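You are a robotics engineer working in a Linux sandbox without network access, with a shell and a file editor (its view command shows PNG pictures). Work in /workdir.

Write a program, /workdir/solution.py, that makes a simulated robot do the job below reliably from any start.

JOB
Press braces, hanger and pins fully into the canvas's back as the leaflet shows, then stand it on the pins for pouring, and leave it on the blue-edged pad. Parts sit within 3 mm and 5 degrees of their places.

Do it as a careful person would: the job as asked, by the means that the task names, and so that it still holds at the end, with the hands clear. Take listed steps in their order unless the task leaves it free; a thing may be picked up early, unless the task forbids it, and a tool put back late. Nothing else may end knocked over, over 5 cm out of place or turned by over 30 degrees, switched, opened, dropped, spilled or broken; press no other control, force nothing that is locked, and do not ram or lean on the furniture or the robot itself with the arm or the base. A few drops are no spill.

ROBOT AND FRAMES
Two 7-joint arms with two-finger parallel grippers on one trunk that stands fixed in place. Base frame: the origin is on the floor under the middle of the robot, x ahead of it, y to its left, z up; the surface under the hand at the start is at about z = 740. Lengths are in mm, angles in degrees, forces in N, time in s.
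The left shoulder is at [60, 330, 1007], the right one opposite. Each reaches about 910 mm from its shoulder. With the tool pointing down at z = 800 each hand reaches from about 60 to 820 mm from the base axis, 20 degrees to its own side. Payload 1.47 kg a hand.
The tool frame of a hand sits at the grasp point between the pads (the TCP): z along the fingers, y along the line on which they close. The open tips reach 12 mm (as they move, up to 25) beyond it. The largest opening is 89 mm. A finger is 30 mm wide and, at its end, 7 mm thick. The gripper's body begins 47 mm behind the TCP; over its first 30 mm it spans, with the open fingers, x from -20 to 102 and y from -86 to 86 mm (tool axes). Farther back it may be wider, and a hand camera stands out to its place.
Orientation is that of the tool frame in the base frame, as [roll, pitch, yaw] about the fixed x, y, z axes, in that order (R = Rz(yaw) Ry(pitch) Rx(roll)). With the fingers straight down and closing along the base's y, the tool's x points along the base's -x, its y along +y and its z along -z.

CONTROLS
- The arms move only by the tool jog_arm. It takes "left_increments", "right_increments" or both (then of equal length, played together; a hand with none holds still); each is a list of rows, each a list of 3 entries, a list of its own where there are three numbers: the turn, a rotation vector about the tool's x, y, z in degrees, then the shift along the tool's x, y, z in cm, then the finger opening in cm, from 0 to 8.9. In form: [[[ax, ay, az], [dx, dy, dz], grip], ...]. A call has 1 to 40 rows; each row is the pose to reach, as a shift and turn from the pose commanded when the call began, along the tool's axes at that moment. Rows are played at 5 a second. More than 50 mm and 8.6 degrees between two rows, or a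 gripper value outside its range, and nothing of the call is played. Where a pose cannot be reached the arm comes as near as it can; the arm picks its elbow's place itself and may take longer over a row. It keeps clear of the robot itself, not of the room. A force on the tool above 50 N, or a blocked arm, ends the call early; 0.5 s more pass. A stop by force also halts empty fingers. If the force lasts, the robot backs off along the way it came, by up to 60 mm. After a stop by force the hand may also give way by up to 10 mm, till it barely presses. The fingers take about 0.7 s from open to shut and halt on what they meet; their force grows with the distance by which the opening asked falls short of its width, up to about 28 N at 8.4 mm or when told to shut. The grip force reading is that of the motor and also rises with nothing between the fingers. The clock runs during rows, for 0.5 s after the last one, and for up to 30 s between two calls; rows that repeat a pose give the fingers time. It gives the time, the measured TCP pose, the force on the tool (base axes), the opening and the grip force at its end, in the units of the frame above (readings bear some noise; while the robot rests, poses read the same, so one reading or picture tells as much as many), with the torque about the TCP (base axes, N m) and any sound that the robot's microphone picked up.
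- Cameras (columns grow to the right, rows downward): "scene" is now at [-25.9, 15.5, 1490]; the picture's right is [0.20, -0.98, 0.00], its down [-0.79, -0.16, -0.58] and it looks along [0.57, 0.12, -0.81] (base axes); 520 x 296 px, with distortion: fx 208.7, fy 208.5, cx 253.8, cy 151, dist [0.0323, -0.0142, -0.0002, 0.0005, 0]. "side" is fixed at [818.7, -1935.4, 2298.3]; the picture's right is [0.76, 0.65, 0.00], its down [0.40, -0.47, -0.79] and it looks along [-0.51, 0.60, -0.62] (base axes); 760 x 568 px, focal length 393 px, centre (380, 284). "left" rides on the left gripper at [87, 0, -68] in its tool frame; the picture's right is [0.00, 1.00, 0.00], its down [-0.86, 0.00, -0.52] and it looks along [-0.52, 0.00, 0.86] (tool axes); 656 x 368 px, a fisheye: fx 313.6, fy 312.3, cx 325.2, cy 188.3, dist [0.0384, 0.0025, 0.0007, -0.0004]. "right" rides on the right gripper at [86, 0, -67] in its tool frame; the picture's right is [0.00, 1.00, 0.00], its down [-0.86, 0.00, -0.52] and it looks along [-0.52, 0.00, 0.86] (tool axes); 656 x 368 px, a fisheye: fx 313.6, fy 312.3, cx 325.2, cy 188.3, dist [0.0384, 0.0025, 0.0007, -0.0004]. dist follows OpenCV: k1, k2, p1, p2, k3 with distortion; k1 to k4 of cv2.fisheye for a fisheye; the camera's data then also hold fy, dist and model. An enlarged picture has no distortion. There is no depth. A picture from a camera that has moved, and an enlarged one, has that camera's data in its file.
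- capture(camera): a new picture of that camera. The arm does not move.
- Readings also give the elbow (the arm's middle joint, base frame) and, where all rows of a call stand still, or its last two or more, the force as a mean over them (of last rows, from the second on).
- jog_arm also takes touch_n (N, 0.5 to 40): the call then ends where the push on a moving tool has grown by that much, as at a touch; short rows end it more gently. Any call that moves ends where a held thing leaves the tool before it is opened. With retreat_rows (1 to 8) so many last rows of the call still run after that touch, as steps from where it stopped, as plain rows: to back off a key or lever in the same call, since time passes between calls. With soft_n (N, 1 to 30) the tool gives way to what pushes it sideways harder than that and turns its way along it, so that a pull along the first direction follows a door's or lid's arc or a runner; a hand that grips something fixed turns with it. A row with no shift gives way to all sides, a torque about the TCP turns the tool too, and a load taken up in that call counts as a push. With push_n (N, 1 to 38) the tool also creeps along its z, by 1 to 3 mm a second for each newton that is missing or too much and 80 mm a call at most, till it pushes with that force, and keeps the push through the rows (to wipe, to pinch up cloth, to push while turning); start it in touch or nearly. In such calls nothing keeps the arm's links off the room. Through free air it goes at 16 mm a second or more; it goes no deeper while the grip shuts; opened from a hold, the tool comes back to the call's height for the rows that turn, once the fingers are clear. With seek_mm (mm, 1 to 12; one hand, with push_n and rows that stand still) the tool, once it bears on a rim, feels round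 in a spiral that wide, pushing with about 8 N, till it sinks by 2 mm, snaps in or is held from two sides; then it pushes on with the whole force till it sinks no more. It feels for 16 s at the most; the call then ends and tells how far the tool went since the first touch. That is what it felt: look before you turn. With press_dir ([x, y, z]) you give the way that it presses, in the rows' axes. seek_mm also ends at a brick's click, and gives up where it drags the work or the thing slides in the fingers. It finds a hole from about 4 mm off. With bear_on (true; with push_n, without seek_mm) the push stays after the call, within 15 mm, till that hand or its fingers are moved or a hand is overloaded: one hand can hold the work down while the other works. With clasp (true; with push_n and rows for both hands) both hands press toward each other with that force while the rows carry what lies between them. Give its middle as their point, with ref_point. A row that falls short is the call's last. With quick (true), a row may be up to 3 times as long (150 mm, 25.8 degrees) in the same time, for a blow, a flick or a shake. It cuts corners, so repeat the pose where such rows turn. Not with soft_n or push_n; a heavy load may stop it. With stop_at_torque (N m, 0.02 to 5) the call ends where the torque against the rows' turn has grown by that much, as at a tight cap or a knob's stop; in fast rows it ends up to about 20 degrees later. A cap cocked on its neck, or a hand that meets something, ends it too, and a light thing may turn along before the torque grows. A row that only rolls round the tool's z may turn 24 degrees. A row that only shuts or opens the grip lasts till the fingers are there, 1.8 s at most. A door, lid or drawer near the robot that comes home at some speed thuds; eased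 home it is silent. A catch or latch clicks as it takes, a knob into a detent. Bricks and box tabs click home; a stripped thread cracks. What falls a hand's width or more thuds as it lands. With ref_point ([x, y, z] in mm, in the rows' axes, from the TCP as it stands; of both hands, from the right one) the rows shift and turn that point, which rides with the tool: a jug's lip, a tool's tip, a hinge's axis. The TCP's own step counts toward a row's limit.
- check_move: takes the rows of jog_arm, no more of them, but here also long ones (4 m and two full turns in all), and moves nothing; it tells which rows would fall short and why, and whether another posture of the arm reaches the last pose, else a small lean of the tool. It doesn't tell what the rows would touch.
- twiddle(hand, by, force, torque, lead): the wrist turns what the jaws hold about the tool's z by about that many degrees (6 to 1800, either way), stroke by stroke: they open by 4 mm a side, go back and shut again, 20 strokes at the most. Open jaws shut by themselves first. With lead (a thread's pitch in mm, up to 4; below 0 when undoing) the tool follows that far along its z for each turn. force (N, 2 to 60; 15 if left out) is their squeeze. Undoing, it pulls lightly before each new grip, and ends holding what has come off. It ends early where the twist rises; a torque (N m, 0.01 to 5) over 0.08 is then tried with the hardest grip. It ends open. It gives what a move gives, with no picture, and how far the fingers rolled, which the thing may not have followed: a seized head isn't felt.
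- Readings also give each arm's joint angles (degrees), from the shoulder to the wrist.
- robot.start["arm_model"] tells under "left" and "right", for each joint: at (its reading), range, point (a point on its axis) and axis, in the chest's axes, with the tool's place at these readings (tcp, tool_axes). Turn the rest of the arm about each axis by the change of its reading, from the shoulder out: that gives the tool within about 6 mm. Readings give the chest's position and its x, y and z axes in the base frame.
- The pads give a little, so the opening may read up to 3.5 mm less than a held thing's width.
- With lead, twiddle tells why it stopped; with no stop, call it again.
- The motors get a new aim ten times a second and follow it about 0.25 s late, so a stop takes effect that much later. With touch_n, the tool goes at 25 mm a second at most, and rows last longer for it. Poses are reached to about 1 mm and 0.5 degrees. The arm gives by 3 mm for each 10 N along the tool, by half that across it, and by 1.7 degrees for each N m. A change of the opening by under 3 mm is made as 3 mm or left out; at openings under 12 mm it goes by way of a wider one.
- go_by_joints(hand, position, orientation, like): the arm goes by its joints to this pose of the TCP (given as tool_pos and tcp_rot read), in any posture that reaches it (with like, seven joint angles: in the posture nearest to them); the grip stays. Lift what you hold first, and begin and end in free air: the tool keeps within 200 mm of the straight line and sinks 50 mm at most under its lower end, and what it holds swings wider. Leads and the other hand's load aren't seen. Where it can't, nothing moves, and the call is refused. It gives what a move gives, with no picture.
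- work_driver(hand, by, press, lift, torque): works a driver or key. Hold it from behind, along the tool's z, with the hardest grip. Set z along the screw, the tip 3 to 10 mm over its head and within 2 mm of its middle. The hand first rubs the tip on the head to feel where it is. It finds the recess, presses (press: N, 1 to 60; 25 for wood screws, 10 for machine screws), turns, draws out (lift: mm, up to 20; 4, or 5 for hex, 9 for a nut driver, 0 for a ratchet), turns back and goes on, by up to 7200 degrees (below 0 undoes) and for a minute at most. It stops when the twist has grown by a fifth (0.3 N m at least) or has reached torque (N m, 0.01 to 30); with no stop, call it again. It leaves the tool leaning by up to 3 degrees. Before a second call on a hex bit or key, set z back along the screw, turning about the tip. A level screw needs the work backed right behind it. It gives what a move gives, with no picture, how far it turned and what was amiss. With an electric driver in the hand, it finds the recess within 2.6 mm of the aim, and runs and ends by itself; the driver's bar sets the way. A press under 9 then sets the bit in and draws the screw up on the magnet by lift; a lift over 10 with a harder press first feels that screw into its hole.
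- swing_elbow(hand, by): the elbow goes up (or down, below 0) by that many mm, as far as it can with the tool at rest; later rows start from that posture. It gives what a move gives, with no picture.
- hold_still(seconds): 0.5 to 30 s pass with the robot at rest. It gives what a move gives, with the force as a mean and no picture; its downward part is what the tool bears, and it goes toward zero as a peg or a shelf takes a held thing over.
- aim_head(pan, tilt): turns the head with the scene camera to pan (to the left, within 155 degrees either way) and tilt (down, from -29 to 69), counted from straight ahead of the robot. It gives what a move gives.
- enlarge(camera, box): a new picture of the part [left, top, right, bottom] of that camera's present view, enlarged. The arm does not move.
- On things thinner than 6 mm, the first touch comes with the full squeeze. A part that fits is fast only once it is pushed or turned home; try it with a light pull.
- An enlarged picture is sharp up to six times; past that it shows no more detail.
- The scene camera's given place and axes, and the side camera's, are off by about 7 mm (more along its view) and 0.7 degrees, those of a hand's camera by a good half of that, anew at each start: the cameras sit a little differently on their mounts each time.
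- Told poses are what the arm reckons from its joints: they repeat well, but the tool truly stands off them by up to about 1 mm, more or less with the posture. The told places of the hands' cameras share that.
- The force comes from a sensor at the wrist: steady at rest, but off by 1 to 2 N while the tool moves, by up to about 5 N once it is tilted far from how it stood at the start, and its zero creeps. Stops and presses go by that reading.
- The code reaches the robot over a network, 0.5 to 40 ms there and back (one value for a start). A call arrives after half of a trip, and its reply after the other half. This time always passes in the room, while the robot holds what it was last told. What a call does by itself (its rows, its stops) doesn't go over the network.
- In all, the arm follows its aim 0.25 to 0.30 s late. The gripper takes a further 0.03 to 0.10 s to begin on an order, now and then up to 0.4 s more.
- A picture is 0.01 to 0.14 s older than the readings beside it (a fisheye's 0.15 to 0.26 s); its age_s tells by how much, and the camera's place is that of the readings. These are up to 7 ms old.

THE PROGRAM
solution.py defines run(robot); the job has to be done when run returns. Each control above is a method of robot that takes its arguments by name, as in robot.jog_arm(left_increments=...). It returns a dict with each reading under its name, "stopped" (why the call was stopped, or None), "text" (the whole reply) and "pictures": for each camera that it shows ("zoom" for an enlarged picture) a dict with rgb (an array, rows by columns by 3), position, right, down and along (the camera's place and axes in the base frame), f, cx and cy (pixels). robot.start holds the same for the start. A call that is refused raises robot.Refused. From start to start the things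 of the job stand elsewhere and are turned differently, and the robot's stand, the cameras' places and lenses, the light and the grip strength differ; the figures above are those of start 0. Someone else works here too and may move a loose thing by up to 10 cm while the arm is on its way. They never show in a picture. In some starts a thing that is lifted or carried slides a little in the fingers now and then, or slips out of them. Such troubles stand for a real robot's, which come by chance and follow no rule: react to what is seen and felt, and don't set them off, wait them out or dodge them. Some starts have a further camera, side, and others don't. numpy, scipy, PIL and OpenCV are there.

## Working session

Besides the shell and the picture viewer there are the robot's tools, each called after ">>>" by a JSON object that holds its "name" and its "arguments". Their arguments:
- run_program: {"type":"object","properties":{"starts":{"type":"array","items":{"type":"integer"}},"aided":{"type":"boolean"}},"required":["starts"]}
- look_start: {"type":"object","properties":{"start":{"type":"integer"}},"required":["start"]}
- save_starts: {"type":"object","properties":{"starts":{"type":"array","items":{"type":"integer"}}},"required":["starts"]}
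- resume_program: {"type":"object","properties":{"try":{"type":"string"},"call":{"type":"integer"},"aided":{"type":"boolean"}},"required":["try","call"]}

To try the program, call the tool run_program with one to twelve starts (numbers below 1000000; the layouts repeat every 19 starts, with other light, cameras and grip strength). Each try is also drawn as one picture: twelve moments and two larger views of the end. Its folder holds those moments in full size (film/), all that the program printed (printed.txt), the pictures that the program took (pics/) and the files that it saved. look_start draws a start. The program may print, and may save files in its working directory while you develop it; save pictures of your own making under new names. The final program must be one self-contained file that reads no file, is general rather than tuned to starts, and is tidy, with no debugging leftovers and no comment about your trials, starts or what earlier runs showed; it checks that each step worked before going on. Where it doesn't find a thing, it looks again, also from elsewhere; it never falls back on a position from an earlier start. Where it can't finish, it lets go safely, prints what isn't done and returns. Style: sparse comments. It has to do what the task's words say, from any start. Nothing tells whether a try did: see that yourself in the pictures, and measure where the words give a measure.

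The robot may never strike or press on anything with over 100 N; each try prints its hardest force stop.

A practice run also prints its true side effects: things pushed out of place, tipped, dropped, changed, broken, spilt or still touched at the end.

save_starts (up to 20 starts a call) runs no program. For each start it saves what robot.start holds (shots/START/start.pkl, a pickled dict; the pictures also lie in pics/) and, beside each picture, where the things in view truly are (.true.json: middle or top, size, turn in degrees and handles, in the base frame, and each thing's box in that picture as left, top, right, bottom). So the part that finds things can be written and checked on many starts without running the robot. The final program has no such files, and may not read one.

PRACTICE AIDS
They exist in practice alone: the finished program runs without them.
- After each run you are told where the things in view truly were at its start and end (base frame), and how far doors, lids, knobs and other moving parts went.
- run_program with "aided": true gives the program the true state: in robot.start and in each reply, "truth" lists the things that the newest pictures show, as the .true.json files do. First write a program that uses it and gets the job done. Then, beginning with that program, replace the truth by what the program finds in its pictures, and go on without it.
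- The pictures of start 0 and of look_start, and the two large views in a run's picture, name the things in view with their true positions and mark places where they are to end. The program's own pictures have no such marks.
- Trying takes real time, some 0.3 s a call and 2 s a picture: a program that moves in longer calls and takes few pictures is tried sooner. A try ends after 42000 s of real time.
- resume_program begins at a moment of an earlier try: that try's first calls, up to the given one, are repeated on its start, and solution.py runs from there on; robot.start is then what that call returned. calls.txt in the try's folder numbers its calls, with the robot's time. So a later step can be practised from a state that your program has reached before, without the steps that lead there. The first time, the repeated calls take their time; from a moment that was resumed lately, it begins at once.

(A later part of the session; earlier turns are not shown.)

```bash
cd /workdir; wc -l src/*.py; ls dev runs | head -120
```

```text
   112 src/a_base.py
    59 src/b_picture.py
   446 src/c_arm.py
   151 src/d_outline.py
   159 src/e_sight.py
   131 src/e_sight_pin.py
   224 src/f_bench.py
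    95 src/g_canvas.py
   131 src/g_press.py
    87 src/h_brace.py
   167 src/i_hanger.py
   244 src/j_pins.py
   153 src/k_flip.py
    48 src/l_run.py
  2207 total
dev:
a.png
build.py
cal4.npy
core0.py
e1.py
e2.py
ed.py
exp_a.py
exp_acc.py
exp_b2.py
exp_brace.py
exp_cal.py
exp_h.py
exp_ins.py
exp_lift.py
exp_p.py
exp_pin.py
exp_scan.py
exp_survey.py
exp_tmp.py
fake.py
geo.py
geo2.py
kin.py
l.sh
left_a.png
left_b.png
lib0.py
m.py
mont.py
off.py
py
right_a.png
right_b.png
scene_a.png
scene_b.png
sol.py
src_ctx4
survey.py
t1.py
t10.py
t11.py
t12.py
t13.py
t14.py
t15.py
t16.py
t17.py
t2.py
t20.py
t21.py
t22.py
t23.py
t24.py
t25.py
t3.py
t4.py
t5.py
t6.py
t7.py
t8.py
t9.py
trace.py
x.sh

runs:
002_start0
003_start1
004_start1
005_start1
006_start10
007_start12
007_start13
007_start14
007_start16
007_start18
007_start3
007_start5
007_start8
008_start1
009_start10
009_start5
010_start0
010_start11
010_start12
010_start13
010_start14
010_start16
010_start17
010_start24
010_start4
010_start6
010_start7
010_start8
011_start10
012_start10
013_start10
014_start10
015_start10
016_start10
017_start10
018_start10
019_start10
020_start10
021_start10
022_start10
023_start10
024_start10
025_start10
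026_start10
027_start0
027_start1
027_start2
027_start3
028_start2
029_start2
030_start0
031_start12
031_start16
```

```bash
cd /workdir; cat src/a_base.py src/b_picture.py src/c_arm.py
```

```text
"""Fit braces, hanger and pins to a pouring canvas and stand it on its pins on the pad."""
from collections import namedtuple
from contextlib import contextmanager, suppress
from functools import lru_cache
from itertools import product

import cv2
import numpy as np
from scipy.optimize import least_squares
from scipy.spatial.transform import Rotation

TABLE = 740.0
PAD = np.array([195.0, 240.0])
PAD_BORDER = 30.0

# The canvas's frame: origin in the middle of its back, x along it, y toward the hanger, z out of the back.
CANVAS = np.array([177.8, 139.7])
THICK = 18.0
BAR = 38.0
BACK = TABLE + THICK
PIN_HOLES = np.array([[158.8, 120.6, 0], [-158.8, 120.6, 0], [-158.8, -120.6, 0], [158.8, -120.6, 0]])
HANGER_HOLES = np.array([[19.0, 125.9, 0], [-19.0, 125.9, 0]])

X, Y, Z = np.eye(3)


class Trouble(Exception):
    """A step did not work out."""


def turn(axis, degrees):
    return Rotation.from_rotvec(np.asarray(axis, float) * degrees, degrees=True).as_matrix()


def turned(vector):
    return Rotation.from_rotvec(vector, degrees=True).as_matrix()


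def turn_vector(R):
    return Rotation.from_matrix(R).as_rotvec(degrees=True)


def norm(v):
    return float(np.linalg.norm(v))


def unit(v):
    return np.asarray(v, float) / norm(v)


def heading(degrees):
    return turn(Z, degrees)[:, 0]


def bearing(v):
    return float(np.degrees(np.arctan2(v[1], v[0])))


def wrap(degrees, period=360.0):
    return (degrees + period / 2) % period - period / 2


class Pose:
    def __init__(self, p=(0, 0, 0), R=np.eye(3)):
        self.p, self.R = np.array(p, float), np.array(R, float)

    def __matmul__(self, other):
        return Pose(self.p + self.R @ other.p, self.R @ other.R)

    def __call__(self, points):
        return np.asarray(points, float) @ self.R.T + self.p

    def inv(self):
        return Pose(-self.R.T @ self.p, self.R.T)

    def moved(self, shift):
        return Pose(self.p + shift, self.R)

    def swung(self, R, about):
        return Pose(about + R @ (self.p - about), R @ self.R)

    def toward(self, other, share):
        return Pose(self.p + share * (other.p - self.p), self.R @ turned(share * turn_vector(self.R.T @ other.R)))

    def apart(self, other):
        return norm(other.p - self.p), norm(turn_vector(self.R.T @ other.R))

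    @property
    def yaw(self):
        return bearing(self.R[:, 0])

    def __repr__(self):  #DBG
        return '<%s %s>' % (np.round(self.p, 1), np.round(Rotation.from_matrix(self.R).as_euler('xyz', degrees=True), 1))  #DBG


def flat(x, y, z, yaw):
    return Pose((x, y, z), turn(Z, yaw))


def tool_axes(azimuth, lean=0.0):
    """Fingers down with the camera toward the azimuth; a lean swings the fingers toward the camera's side."""
    return turn(Z, azimuth) @ turn(Y, -lean) @ np.diag([1.0, -1.0, -1.0])


Box = namedtuple('Box', 'pose half')


def box_distance(box, points):
    d = np.abs((points - box.pose.p) @ box.pose.R) - box.half
    return np.linalg.norm(np.maximum(d, 0), axis=-1) + np.minimum(d.max(-1), 0)


class Picture:
    """An enlarged picture, which is free of distortion, with its camera's pose."""

    def __init__(self, data, correction=Pose()):
        u, _, vt = np.linalg.svd(np.array([data['right'], data['down'], data['along']], float).T)
        self.told = Pose(data['position'], u @ vt)
        self.camera = self.told @ correction
        self.f, self.centre = data['f'], np.array([data['cx'], data['cy']]) - 0.5
        self.rgb = np.asarray(data['rgb'], np.float32)
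        self.hidden = np.zeros(self.rgb.shape[:2], np.uint8)

    def project(self, points):
        q = (np.asarray(points, float) - self.camera.p) @ self.camera.R
        return q[..., :2] / np.maximum(q[..., 2:], 1.0) * self.f + self.centre

    def rays(self, uv):
        xy = (np.asarray(uv, float) - self.centre) / self.f
        return np.concatenate([xy, np.ones(xy.shape[:-1] + (1,))], -1) @ self.camera.R.T

    def on_level(self, uv, z):
        d = self.rays(uv)
        return self.camera.p + d * (z - self.camera.p[2]) / d[..., 2:]

    def hide(self, points):
        uv = np.clip(self.project(points), -5000, 5000).astype(np.int32)
        cv2.fillConvexPoly(self.hidden, cv2.convexHull(uv), 1)

    def shows(self, uv):
        h, w = self.hidden.shape
        u, v = np.round(np.clip(uv[..., 0], -1, w)).astype(int), np.round(np.clip(uv[..., 1], -1, h)).astype(int)
        inside = (u > 0) & (v > 0) & (u < w - 1) & (v < h - 1)
        return inside & (self.hidden[np.clip(v, 0, h - 1), np.clip(u, 0, w - 1)] == 0)

    def sample(self, uv, image=None):
        uv = uv.astype(np.float32)
        return cv2.remap(self.rgb if image is None else image, uv[..., 0], uv[..., 1], cv2.INTER_LINEAR,
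                         borderMode=cv2.BORDER_REPLICATE)

    def plan_view(self, grid):
        """The colours at a grid's points, and where the picture shows them."""
        uv = self.project(grid.points)
        step = grid.step * self.f / norm(grid.pose.p - self.camera.p)
        image = cv2.GaussianBlur(self.rgb, (0, 0), 0.4 * step) if step > 1.5 else self.rgb
        return self.sample(uv, image), self.shows(uv)


class Grid:
    """Points on a plane; columns run along the pose's x, rows along its y."""

    def __init__(self, pose, half, step):
        self.pose, self.step = pose, step
        self.count = np.ceil(np.broadcast_to(half, 2) / step).astype(int)
        self.x, self.y = np.meshgrid(*(np.arange(-n, n + 1) * step for n in self.count))
        self.points = pose(np.stack([self.x, self.y, 0 * self.x], -1))

    def at(self, column, row):
        return self.pose(np.append((np.array([column, row]) - self.count) * self.step, 0))


class Chain:
    """An arm's kinematics, for many postures at once."""

    def __init__(self, model, chest):
        self.rest, self.range = np.array(model['at']), np.array(model['range'])
        self.points = chest(model['point'])
        self.axes = np.array([unit(chest.R @ a) for a in model['axis']])
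        self.tool = chest @ Pose(model['tcp'], np.array(model['tool_axes']).T)
        self.cross = np.array([np.cross(np.eye(3), a) for a in self.axes])

    def forward(self, q):
        a = np.radians(q - self.rest)[..., None, None]
        R, t = np.tile(np.eye(3), (len(q), 1, 1)), np.zeros((len(q), 3))
        points, axes = np.empty((2, len(q), 7, 3))
        for j, K in enumerate(self.cross):
            points[:, j], axes[:, j] = R @ self.points[j] + t, R @ self.axes[j]
            R = R @ (np.eye(3) + np.sin(a[:, j]) * K + (1 - np.cos(a[:, j])) * (K @ K))
            t = points[:, j] - R @ self.points[j]
        return R @ self.tool.p + t, R @ self.tool.R, points, axes

    def use(self, q):
        return (q - self.range.mean(1)) / (np.ptp(self.range, axis=1) / 2)

    def solve(self, p, R, q, rounds):
        for k in range(rounds + 1):
            p_now, R_now, points, axes = self.forward(q)
            miss = np.hstack([(p - p_now) / 300, Rotation.from_matrix(R @ R_now.transpose(0, 2, 1)).as_rotvec()])
            if k == rounds:
                return q, 300 * np.linalg.norm(miss, axis=1)
            Jt = np.concatenate([np.cross(axes, p_now[:, None] - points) / 300, axes], 2)
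            J, u = Jt.transpose(0, 2, 1), self.use(q)
            ease = -(np.array([0, 0, 0.25, 0, 0.08, 0, 0]) * u + 0.3 * u ** 7)[..., None] * (k < rounds - 5)
            step = (ease + Jt @ np.linalg.solve(J @ Jt + 1e-3 * np.eye(6), miss[..., None] - J @ ease))[..., 0]
            step *= np.minimum(1, 0.4 / (np.abs(step).max(1, keepdims=True) + 1e-9))
            q = np.clip(q + np.degrees(step), self.range[:, 0] + 8, self.range[:, 1] - 8)

    def strain(self, q):
        u = self.use(q)
        elbow = np.maximum(0, np.abs(q[:, 3] - 104) - 48) / 12
        return 3 * (u ** 8).sum(1) + 2 * u[:, 2] ** 2 + 0.5 * u[:, 4] ** 2 + elbow ** 2


OPEN = 89.0
MOUNT = Pose((86.5, 0, -67.5), np.array([[0, 1, 0], [-0.8566, 0, -0.516], [-0.516, 0, 0.8566]]).T)


def tip(gap):
    """How far the fingertips reach beyond the TCP."""
    return float(np.sqrt(54.7 ** 2 - (gap / 2 - 9.5) ** 2)) - 30.0


@lru_cache(maxsize=64)
def finger_balls(gap):
    g, t = gap / 2, tip(gap)
    balls = [(x, g + 3.5, t - z, 3.5) for x in (-11.5, -4, 4, 11.5) for z in (3.5, 10)]
    balls += [(x, g + 6.3, t - z, 6.3) for x in (-9, 0, 9) for z in (19, 30, 42)]
    return np.array([(x, s * y, z, r) for x, y, z, r in balls for s in (1, -1)])


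def body_balls(gap):
    balls = [(0, gap / 2 + 14, tip(gap) - 50, 14), (0, 49 + 0.3 * gap, -48 - 0.2 * gap, 12), (0, 27, -64, 26),
             (0, 20, -95, 33), (0, 14, -130, 38), (-46, 10, -92, 16), (-46, 10, -110, 16), (90, 5, -83, 19),
             (55, 0, -110, 8), (0, 10, -165, 42), (0, 0, -205, 45)]
    return np.array([(x, s * y, z, r) for x, y, z, r in balls for s in (1, -1)])


def placed(balls, p, R):
    return p[:, None] + balls[:, :3] @ R.transpose(0, 2, 1)


def clearance(points, radii, boxes):
    least = (points[..., 2] - TABLE - radii).min(-1)
    for box in boxes:
        least = np.minimum(least, (box_distance(box, points) - radii).min(-1))
    return least


def ball_room(balls, poses, boxes):
    """How far balls that ride on the tool stay from the boxes at each pose."""
    points = placed(balls, np.array([t.p for t in poses]), np.array([t.R for t in poses]))
    return np.min([np.full(len(poses), 99.0)] + [(box_distance(b, points) - balls[:, 3]).min(1) for b in boxes], 0)


def finger_room(poses, gap, boxes):
    return ball_room(finger_balls(gap), poses, boxes)


def gripper_boxes(pose, gap):
    parts = (((0, 0, -10), (16, gap / 2 + 14, 35)), ((0, 0, -130), (45, 65, 90)), ((75, 0, -88), (32, 22, 26)))
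    return [Box(pose @ Pose(middle), np.array(half)) for middle, half in parts]


def chosen(things, skip=()):
    """The boxes of all things but those whose names begin in one of these ways."""
    return [box for name, box in things.items() if not name.startswith(skip)]


Load = namedtuple('Load', 'name width put_back')
Plan = namedtuple('Plan', 'number posture cost')


class Hand:
    SAFE = TABLE + 130

    def __init__(self, robot, side, things, readings):
        self.robot, self.side, self.things, self.readings = robot, side, things, readings
        self.sign = 1 if side == 'left' else -1
        start = robot.start
        self.chain = Chain(start['arm_model'][side], Pose(start['chest position'], np.array(start['chest axes']).T))
        self.shoulder = self.chain.points[0]
        self.lens = start['pictures'][side]
        self.correction = Pose()
        self.opening = min(self.gap, OPEN)
        self.settled = True
        self.other = self.load = None
        self.refused = []
        self.rest = Pose(self.shoulder + (240, self.sign * 170, 0), tool_axes(self.sign * 35))
        things[side + ' column'] = Box(Pose(self.shoulder - 100 * Z), np.array([70, 70, 170]))

    def read(self, name):
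        return np.array(self.readings[self.side + '_' + name], float)

    @property
    def pose(self):
        return Pose(self.read('tool_pos'), Rotation.from_euler('xyz', self.read('tcp_rot'), degrees=True).as_matrix())

    @property
    def joints(self):
        return self.read('joint angles')

    @property
    def gap(self):
        return float(self.read('finger_gap'))

    @property
    def force(self):
        return self.read('force')

    @property
    def mount(self):
        return MOUNT @ self.correction

    def call(self, name, **arguments):
        reply = getattr(self.robot, name)(**arguments)
        self.readings.update(reply)
        self.settled = name == 'hold_still'
        self.readings['snaps'] += 'snap' in str(reply.get('heard'))
        if self.load and (self.gap < self.load.width - 4 or 'left the tool' in str(reply['stopped'])):
            load, self.load = self.load, None
            self.wait(1.5)
            self.load = load._replace(width=self.gap) if self.holding else None
            raise Trouble('the %s slipped in the fingers' % load.name)
        return reply

    def wait(self, seconds=0.5):
        return self.call('hold_still', seconds=seconds)

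    def rows(self, poses, gaps, **options):
        here = self.pose.inv()
        steps = [here @ pose for pose in poses]
        rows = [[turn_vector(s.R).tolist(), (s.p / 10).tolist(), float(np.clip(g, 0, OPEN)) / 10]
                for s, g in zip(steps, gaps)]
        self.opening = gaps[-1]
        return self.call('jog_arm', **{self.side + '_increments': rows}, **options)

    def move(self, *poses, gap=None, speed=200.0, spin=35.0, **options):
        """Along straight lines through the poses; speeds per second. Tells why it was stopped, if it was."""
        path, last = [], self.pose
        for pose in poses:
            length, angle = last.apart(pose)
            n = max(1, int(np.ceil(5 * max(length / speed, angle / spin))))
            path += [last.toward(pose, (k + 1) / n) for k in range(n)]
            last = pose
        gap = self.opening if gap is None else gap
        calls = -(-len(path) // 40)
        size = -(-len(path) // calls)
        for k in range(0, len(path), size):
            part = path[k:k + size]
            stopped = self.rows(part, [gap] * len(part), **options)['stopped']
            if stopped:
                return stopped
            if self.pose.apart(part[-1])[0] > 1.5:
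                self.wait()
        return None

    def go(self, *poses, **options):
        """A move through free air that has to arrive."""
        stopped = self.move(*poses, **options)
        if not stopped and self.pose.apart(poses[-1])[0] > 2.5:
            stopped = self.move(poses[-1], **options)
        length, angle = self.pose.apart(poses[-1])
        if stopped or length > 5 or angle > 3:
            raise Trouble('the %s hand did not get to its place (%s)' % (self.side, stopped or 'out of reach'))

    def settle(self, pose, tries=3):
        """Closes in on a pose as finely as the arm can."""
        for _ in range(tries):
            length, angle = self.pose.apart(pose)
            if length < 0.35 and angle < 0.2:
                return
            self.move(pose)

    def feel(self, pose, force=6.0):
        """Slowly toward a pose, until something is touched; tells how far short it stopped."""
        self.move(pose, speed=25, spin=10, touch_n=force)
        return norm(pose.p - self.pose.p)

    def push(self, force, poses, way=-Z, **options):
        """Bears along a way with a force while passing the poses."""
        return self.rows(poses, [self.opening] * len(poses), push_n=force, press_dir=(way @ self.pose.R).tolist(), **options)

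    def ease_off(self):
        """Takes back the way by which the arm has given under a downward push."""
        self.shift((0.6 * max(0, self.force[2]) + 3) * (Z + 0.35 * heading(bearing(self.pose.p - self.shoulder))), speed=60)

    def shift(self, by, **options):
        return self.move(self.pose.moved(by), **options)

    def grip(self, gap, slowly=False):
        n = int(np.clip(abs(gap - self.gap) / 3, 1, 25)) if slowly else 1
        gaps = list(np.linspace(self.gap, gap, n + 1)[1:]) + [gap] * 2
        self.load = None
        self.rows([self.pose] * len(gaps), gaps)

    def take(self, name, width, put_back):
        """Shuts the fingers on a thing, and notes how to put it back if the step fails."""
        self.grip(0, slowly=True)
        if abs(self.gap - width) > 3.5:
            raise Trouble('the %s was missed' % name)
        self.load = Load(name, self.gap, put_back)

    def release(self, lift):
        self.grip(min(OPEN, self.gap + 13), slowly=True)
        self.go(self.pose.moved(lift * Z), speed=80)

    def let_go(self):
        """Sets down whatever the hand holds and draws it back."""
        try:
            if self.load:
                self.load.put_back()
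        except Trouble:
            self.load = None
            if self.holding:
                self.feel(Pose(np.append(self.pose.p[:2], TABLE + 20), self.pose.R), 4)
        if self.holding:
            self.grip(min(OPEN, self.gap + 13), slowly=True)
        if not self.parked:
            self.move(self.pose @ Pose(-50 * Z), speed=80)
            self.rise()

    @property
    def holding(self):
        return self.opening == 0 and self.gap > 3

    def clear_view(self):
        if not self.holding and self.gap < OPEN - 3:
            self.grip(OPEN)

    def room(self, q, gap, boxes, fingers=False):
        """The least distance of hand and forearm from the table and the boxes, for each posture."""
        p, R, joints, _ = self.chain.forward(q)
        balls = np.vstack([body_balls(gap), finger_balls(gap)]) if fingers else body_balls(gap)
        forearm = np.stack([joints[:, 4] + s * (joints[:, 3] - joints[:, 4]) for s in (0, 0.25, 0.5, 1)], 1)
        return clearance(np.hstack([placed(balls, p, R), forearm]), np.append(balls[:, 3], [55] * 4), boxes)

    def limbs(self):
        """Boxes round the gripper, the wrist, the forearm and the upper arm."""
        joints = self.chain.forward(self.joints[None])[2][0]
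        boxes = gripper_boxes(self.pose, self.gap)
        for a, b in ((joints[3], joints[4]), (joints[0], joints[2])):
            along = unit(b - a)
            aside = unit(np.cross(along, Z + 1e-3 * X))
            pose = Pose((a + b) / 2, np.array([along, aside, np.cross(along, aside)]).T)
            boxes.append(Box(pose, np.array([norm(b - a) / 2 + 50, 50, 50])))
        return boxes

    def near_refused(self, q):
        return np.any([np.abs(q - posture).max(1) < 15 for posture in self.refused] + [np.zeros(len(q))], 0)

    def plan(self, ways, costs=None, gap=None, skip=(), fingers=False, avoid=()):
        """The best of several ways, each a list of poses to pass, with the posture to begin it in; None if there is none."""
        costs = np.zeros(len(ways)) if costs is None else np.array(costs, float)
        gap = self.opening if gap is None else gap
        boxes = chosen(self.things, skip) + list(avoid)
        seeds = []
        for way in ways:
            out = -self.sign * bearing(way[0].p - self.shoulder)
            seeds += [self.joints] + [(out, 30, 0, 100, a, b, c) for a, b in ((0, 50), (0, -40), (90, 60), (-90, 60))
                                      for c in (-100, 100)]
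        each = len(seeds) // len(ways)
        which, q = np.repeat(np.arange(len(ways)), each), np.array(seeds, float)
        worst, first = np.zeros(len(q)), q
        for k in range(len(ways[0])):
            p, R = np.array([w[k].p for w in ways])[which], np.array([w[k].R for w in ways])[which]
            before = q
            q, miss = self.chain.solve(p, R, q, 16 if k else 30)
            room = self.room(q, gap, boxes, fingers)
            worst = np.maximum(worst, self.chain.strain(q) + np.maximum(0, 20 - room) / 6 + 3 * self.near_refused(q))
            good = (miss < 2) & (room > 2) & (q[:, 3] > 36) & (q[:, 3] < 170)
            if k:
                good &= np.abs(q - before).max(1) < 30 + 1.5 * max(w[k - 1].apart(w[k])[1] for w in ways)
            if not good.any():
                return None
            which, q, worst, first = which[good], q[good], worst[good], (first if k else q)[good]
        total = worst + costs[which] + np.abs(first - self.joints).max(1) / 200
        return Plan(int(which[total.argmin()]), first[total.argmin()], total.min())

    def leg(self, q, halvings=3):
        """To a nearby posture; a leg that is refused is halved, and in the end jogged."""
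        pose = Pose(*(a[0] for a in self.chain.forward(q[None])[:2]))
        try:
            stopped = self.call('go_by_joints', hand=self.side, position=pose.p.tolist(), like=q.tolist(),
                                orientation=Rotation.from_matrix(pose.R).as_euler('xyz', degrees=True).tolist())['stopped']
        except self.robot.Refused:
            if halvings:
                return self.leg((self.joints + q) / 2, halvings - 1) and self.leg(q, halvings - 1)
            stopped = self.move(pose)
            if not stopped and np.abs(self.joints - q).max() > 20:
                self.refused.append(q)
                return False
        if stopped:
            raise Trouble('the %s arm was stopped on its way' % self.side)
        return True

    def by_joints(self, q):
        """Along a straight line of the joints, in short legs so that the tool keeps to the foreseen path."""
        legs = int(np.ceil(np.max(np.abs(q - self.joints) / (45, 45, 60, 60, 70, 60, 150))))
        return all(self.leg(posture) for posture in np.linspace(self.joints, q, legs + 1)[1:])

    def crowding(self, *postures):
        """By how much a route through the postures comes nearer to things than it should."""
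        q = np.vstack([np.linspace(a, b, 20) for a, b in zip(postures, postures[1:])])
        room = self.room(q, self.opening, chosen(self.things) + self.other.limbs(), fingers=True)
        gone = np.append(0, np.linalg.norm(np.diff(self.chain.forward(q)[0], axis=0), axis=1).cumsum())
        wanted = np.minimum(45, np.minimum(room[0] + 0.15 * gone, room[-1] + 0.15 * (gone[-1] - gone)) - 3)
        if room.min() < min(8, room[0] - 4, room[-1] - 4):
            return np.inf
        return max(0, (wanted - room).max()) + 25 * self.near_refused(q).any()

    def raised(self, q, height):
        p, R = self.chain.forward(q[None])[:2]
        for back in (0, 30, 60, 100):
            aim = p + Z * max(0, height - p[0, 2]) - back * heading(bearing(p[0] - self.shoulder))
            high, miss = self.chain.solve(aim, R, q[None], 16)
            if miss[0] < 2:
                return high[0], Pose(aim[0], R[0])
        return q, Pose(p[0], R[0])

    def rise(self, height=None):
        height = height or self.SAFE
        if self.pose.p[2] < height - 5:
            self.move(self.raised(self.joints, height)[1])

    def routes(self, q):
        """Postures to pass on the way to another, the plainest routes first."""
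        start, above = self.joints, self.raised(q, self.SAFE)[0]
        yield [above]
        for height in (70, 170, 290):
            yield [self.raised(start, self.SAFE + height)[0], self.raised(q, self.SAFE + height)[0]]
        chance = np.random.default_rng(0)
        for spread in np.linspace(10, 45, 150):
            via = start + chance.uniform(0, 0.7) * (above - start) + chance.normal(0, spread, 7)
            yield [np.clip(via, self.chain.range[:, 0] + 25, self.chain.range[:, 1] - 25), above]

    def travel(self, pose, q):
        """To a pose in free air, in the planned posture."""
        if np.abs(q - self.joints).max() < 25 and not self.crowding(self.joints, q):
            return self.go(pose)
        for _ in range(4):
            self.rise()
            least, best = np.inf, None
            for route in self.routes(q):
                crowding = self.crowding(self.joints, *route, q)
                if crowding < least:
                    least, best = crowding, route
                if not crowding:
                    break
            if least: dbg('crowded route', least)  #DBG
            if best is None:
                self.refused.append(q)
                break
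            if all(self.by_joints(posture) for posture in best):
                return self.go(pose)
        raise Trouble('the %s arm finds no way' % self.side)

    def begin(self, ways, costs=None, **options):
        """Plans, and travels to the first pose of the best way; tells that way's number."""
        found = self.plan(ways, costs, **options)
        if found is None:
            raise Trouble('the %s hand cannot reach there' % self.side)
        self.travel(ways[found.number][0], found.posture)
        return found.number

    @property
    def parked(self):
        return self.pose.apart(self.rest)[0] < 20

    def park(self):
        if not self.parked:
            self.begin([[self.rest]])

    def viewpoint(self, target, distance, azimuth, slant=0.0, off=0.0):
        """The tool pose whose camera sees the target from a distance, slanting toward the azimuth from straight down.

        off turns the camera further, so that the target lies that far from the picture's middle, away from the fingers.
        """
        R = tool_axes(azimuth, 31.06 + slant - off)
        sight = turn(Z, azimuth) @ turn(Y, -slant) @ -Z
        return Pose(target - distance * sight - R @ self.mount.p, R)

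    def visit(self, target, distance, slants=(0, 15, 30, 45), off=10.0):
        """Brings the camera over the target, as nearly straight above it as can be."""
        out = bearing(target - self.shoulder)
        options = [(a, s) for a in (0, -30, 30, -60, 60, -100, 100) for s in slants]
        self.begin([[self.viewpoint(target, distance, out + a, s, off)] for a, s in options],
                   [abs(a) / 100 + abs(s - slants[0]) / 5 for a, s in options], fingers=True)

    def look(self, points, margin=0.0):
        """An enlarged picture of the points and a margin round them, with the fingers marked as hidden."""
        if not self.settled:
            self.wait()
        q = (self.pose @ self.mount).inv()(np.atleast_2d(points))
        r = np.hypot(q[:, 0], q[:, 1]) + 1e-9
        angle = np.arctan2(r, q[:, 2])
        lens = self.lens
        uv = q[:, :2] * (lens['f'] * angle * (1 + lens['dist'][0] * angle ** 2) / r)[:, None] + (lens['cx'], lens['cy'])
        spare = lens['f'] * margin / np.linalg.norm(q, axis=1).min()
        size = np.array(lens['rgb'].shape[1::-1])
        low, high = np.clip(uv.min(0) - spare, (60, 0), size - 60), np.clip(uv.max(0) + spare, 60, size - (60, 0))
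        half = np.minimum(np.maximum((high - low) / 2, 52), size / 2)
        middle = np.clip((low + high) / 2, half, size - half)
        box = np.round(np.concatenate([middle - half, middle + half])).astype(int).tolist()
        data = self.robot.enlarge(camera=self.side, box=box)['pictures']['zoom']
        picture = Picture(dict(data, position=self.pose(MOUNT.p)), self.correction)
        self.hide_fingers(picture)
        return picture

    def hide_fingers(self, picture):
        g, t = self.gap / 2, tip(self.gap)
        e = 1.5 if norm(self.correction.p) else 7.0
        for s in (1, -1):
            for ys, zs in (((g - e, g + 7 + e), (t + e, t - 15)), ((g - e, g + 13 + e), (t - 12 + e, t - 45)),
                           ((min(g, 8) - e, g + 45), (t - 38 + e, -75))):
                picture.hide(self.pose([(x, s * y, z) for x in (-16 - e, 16 + e) for y in ys for z in zs]))
```

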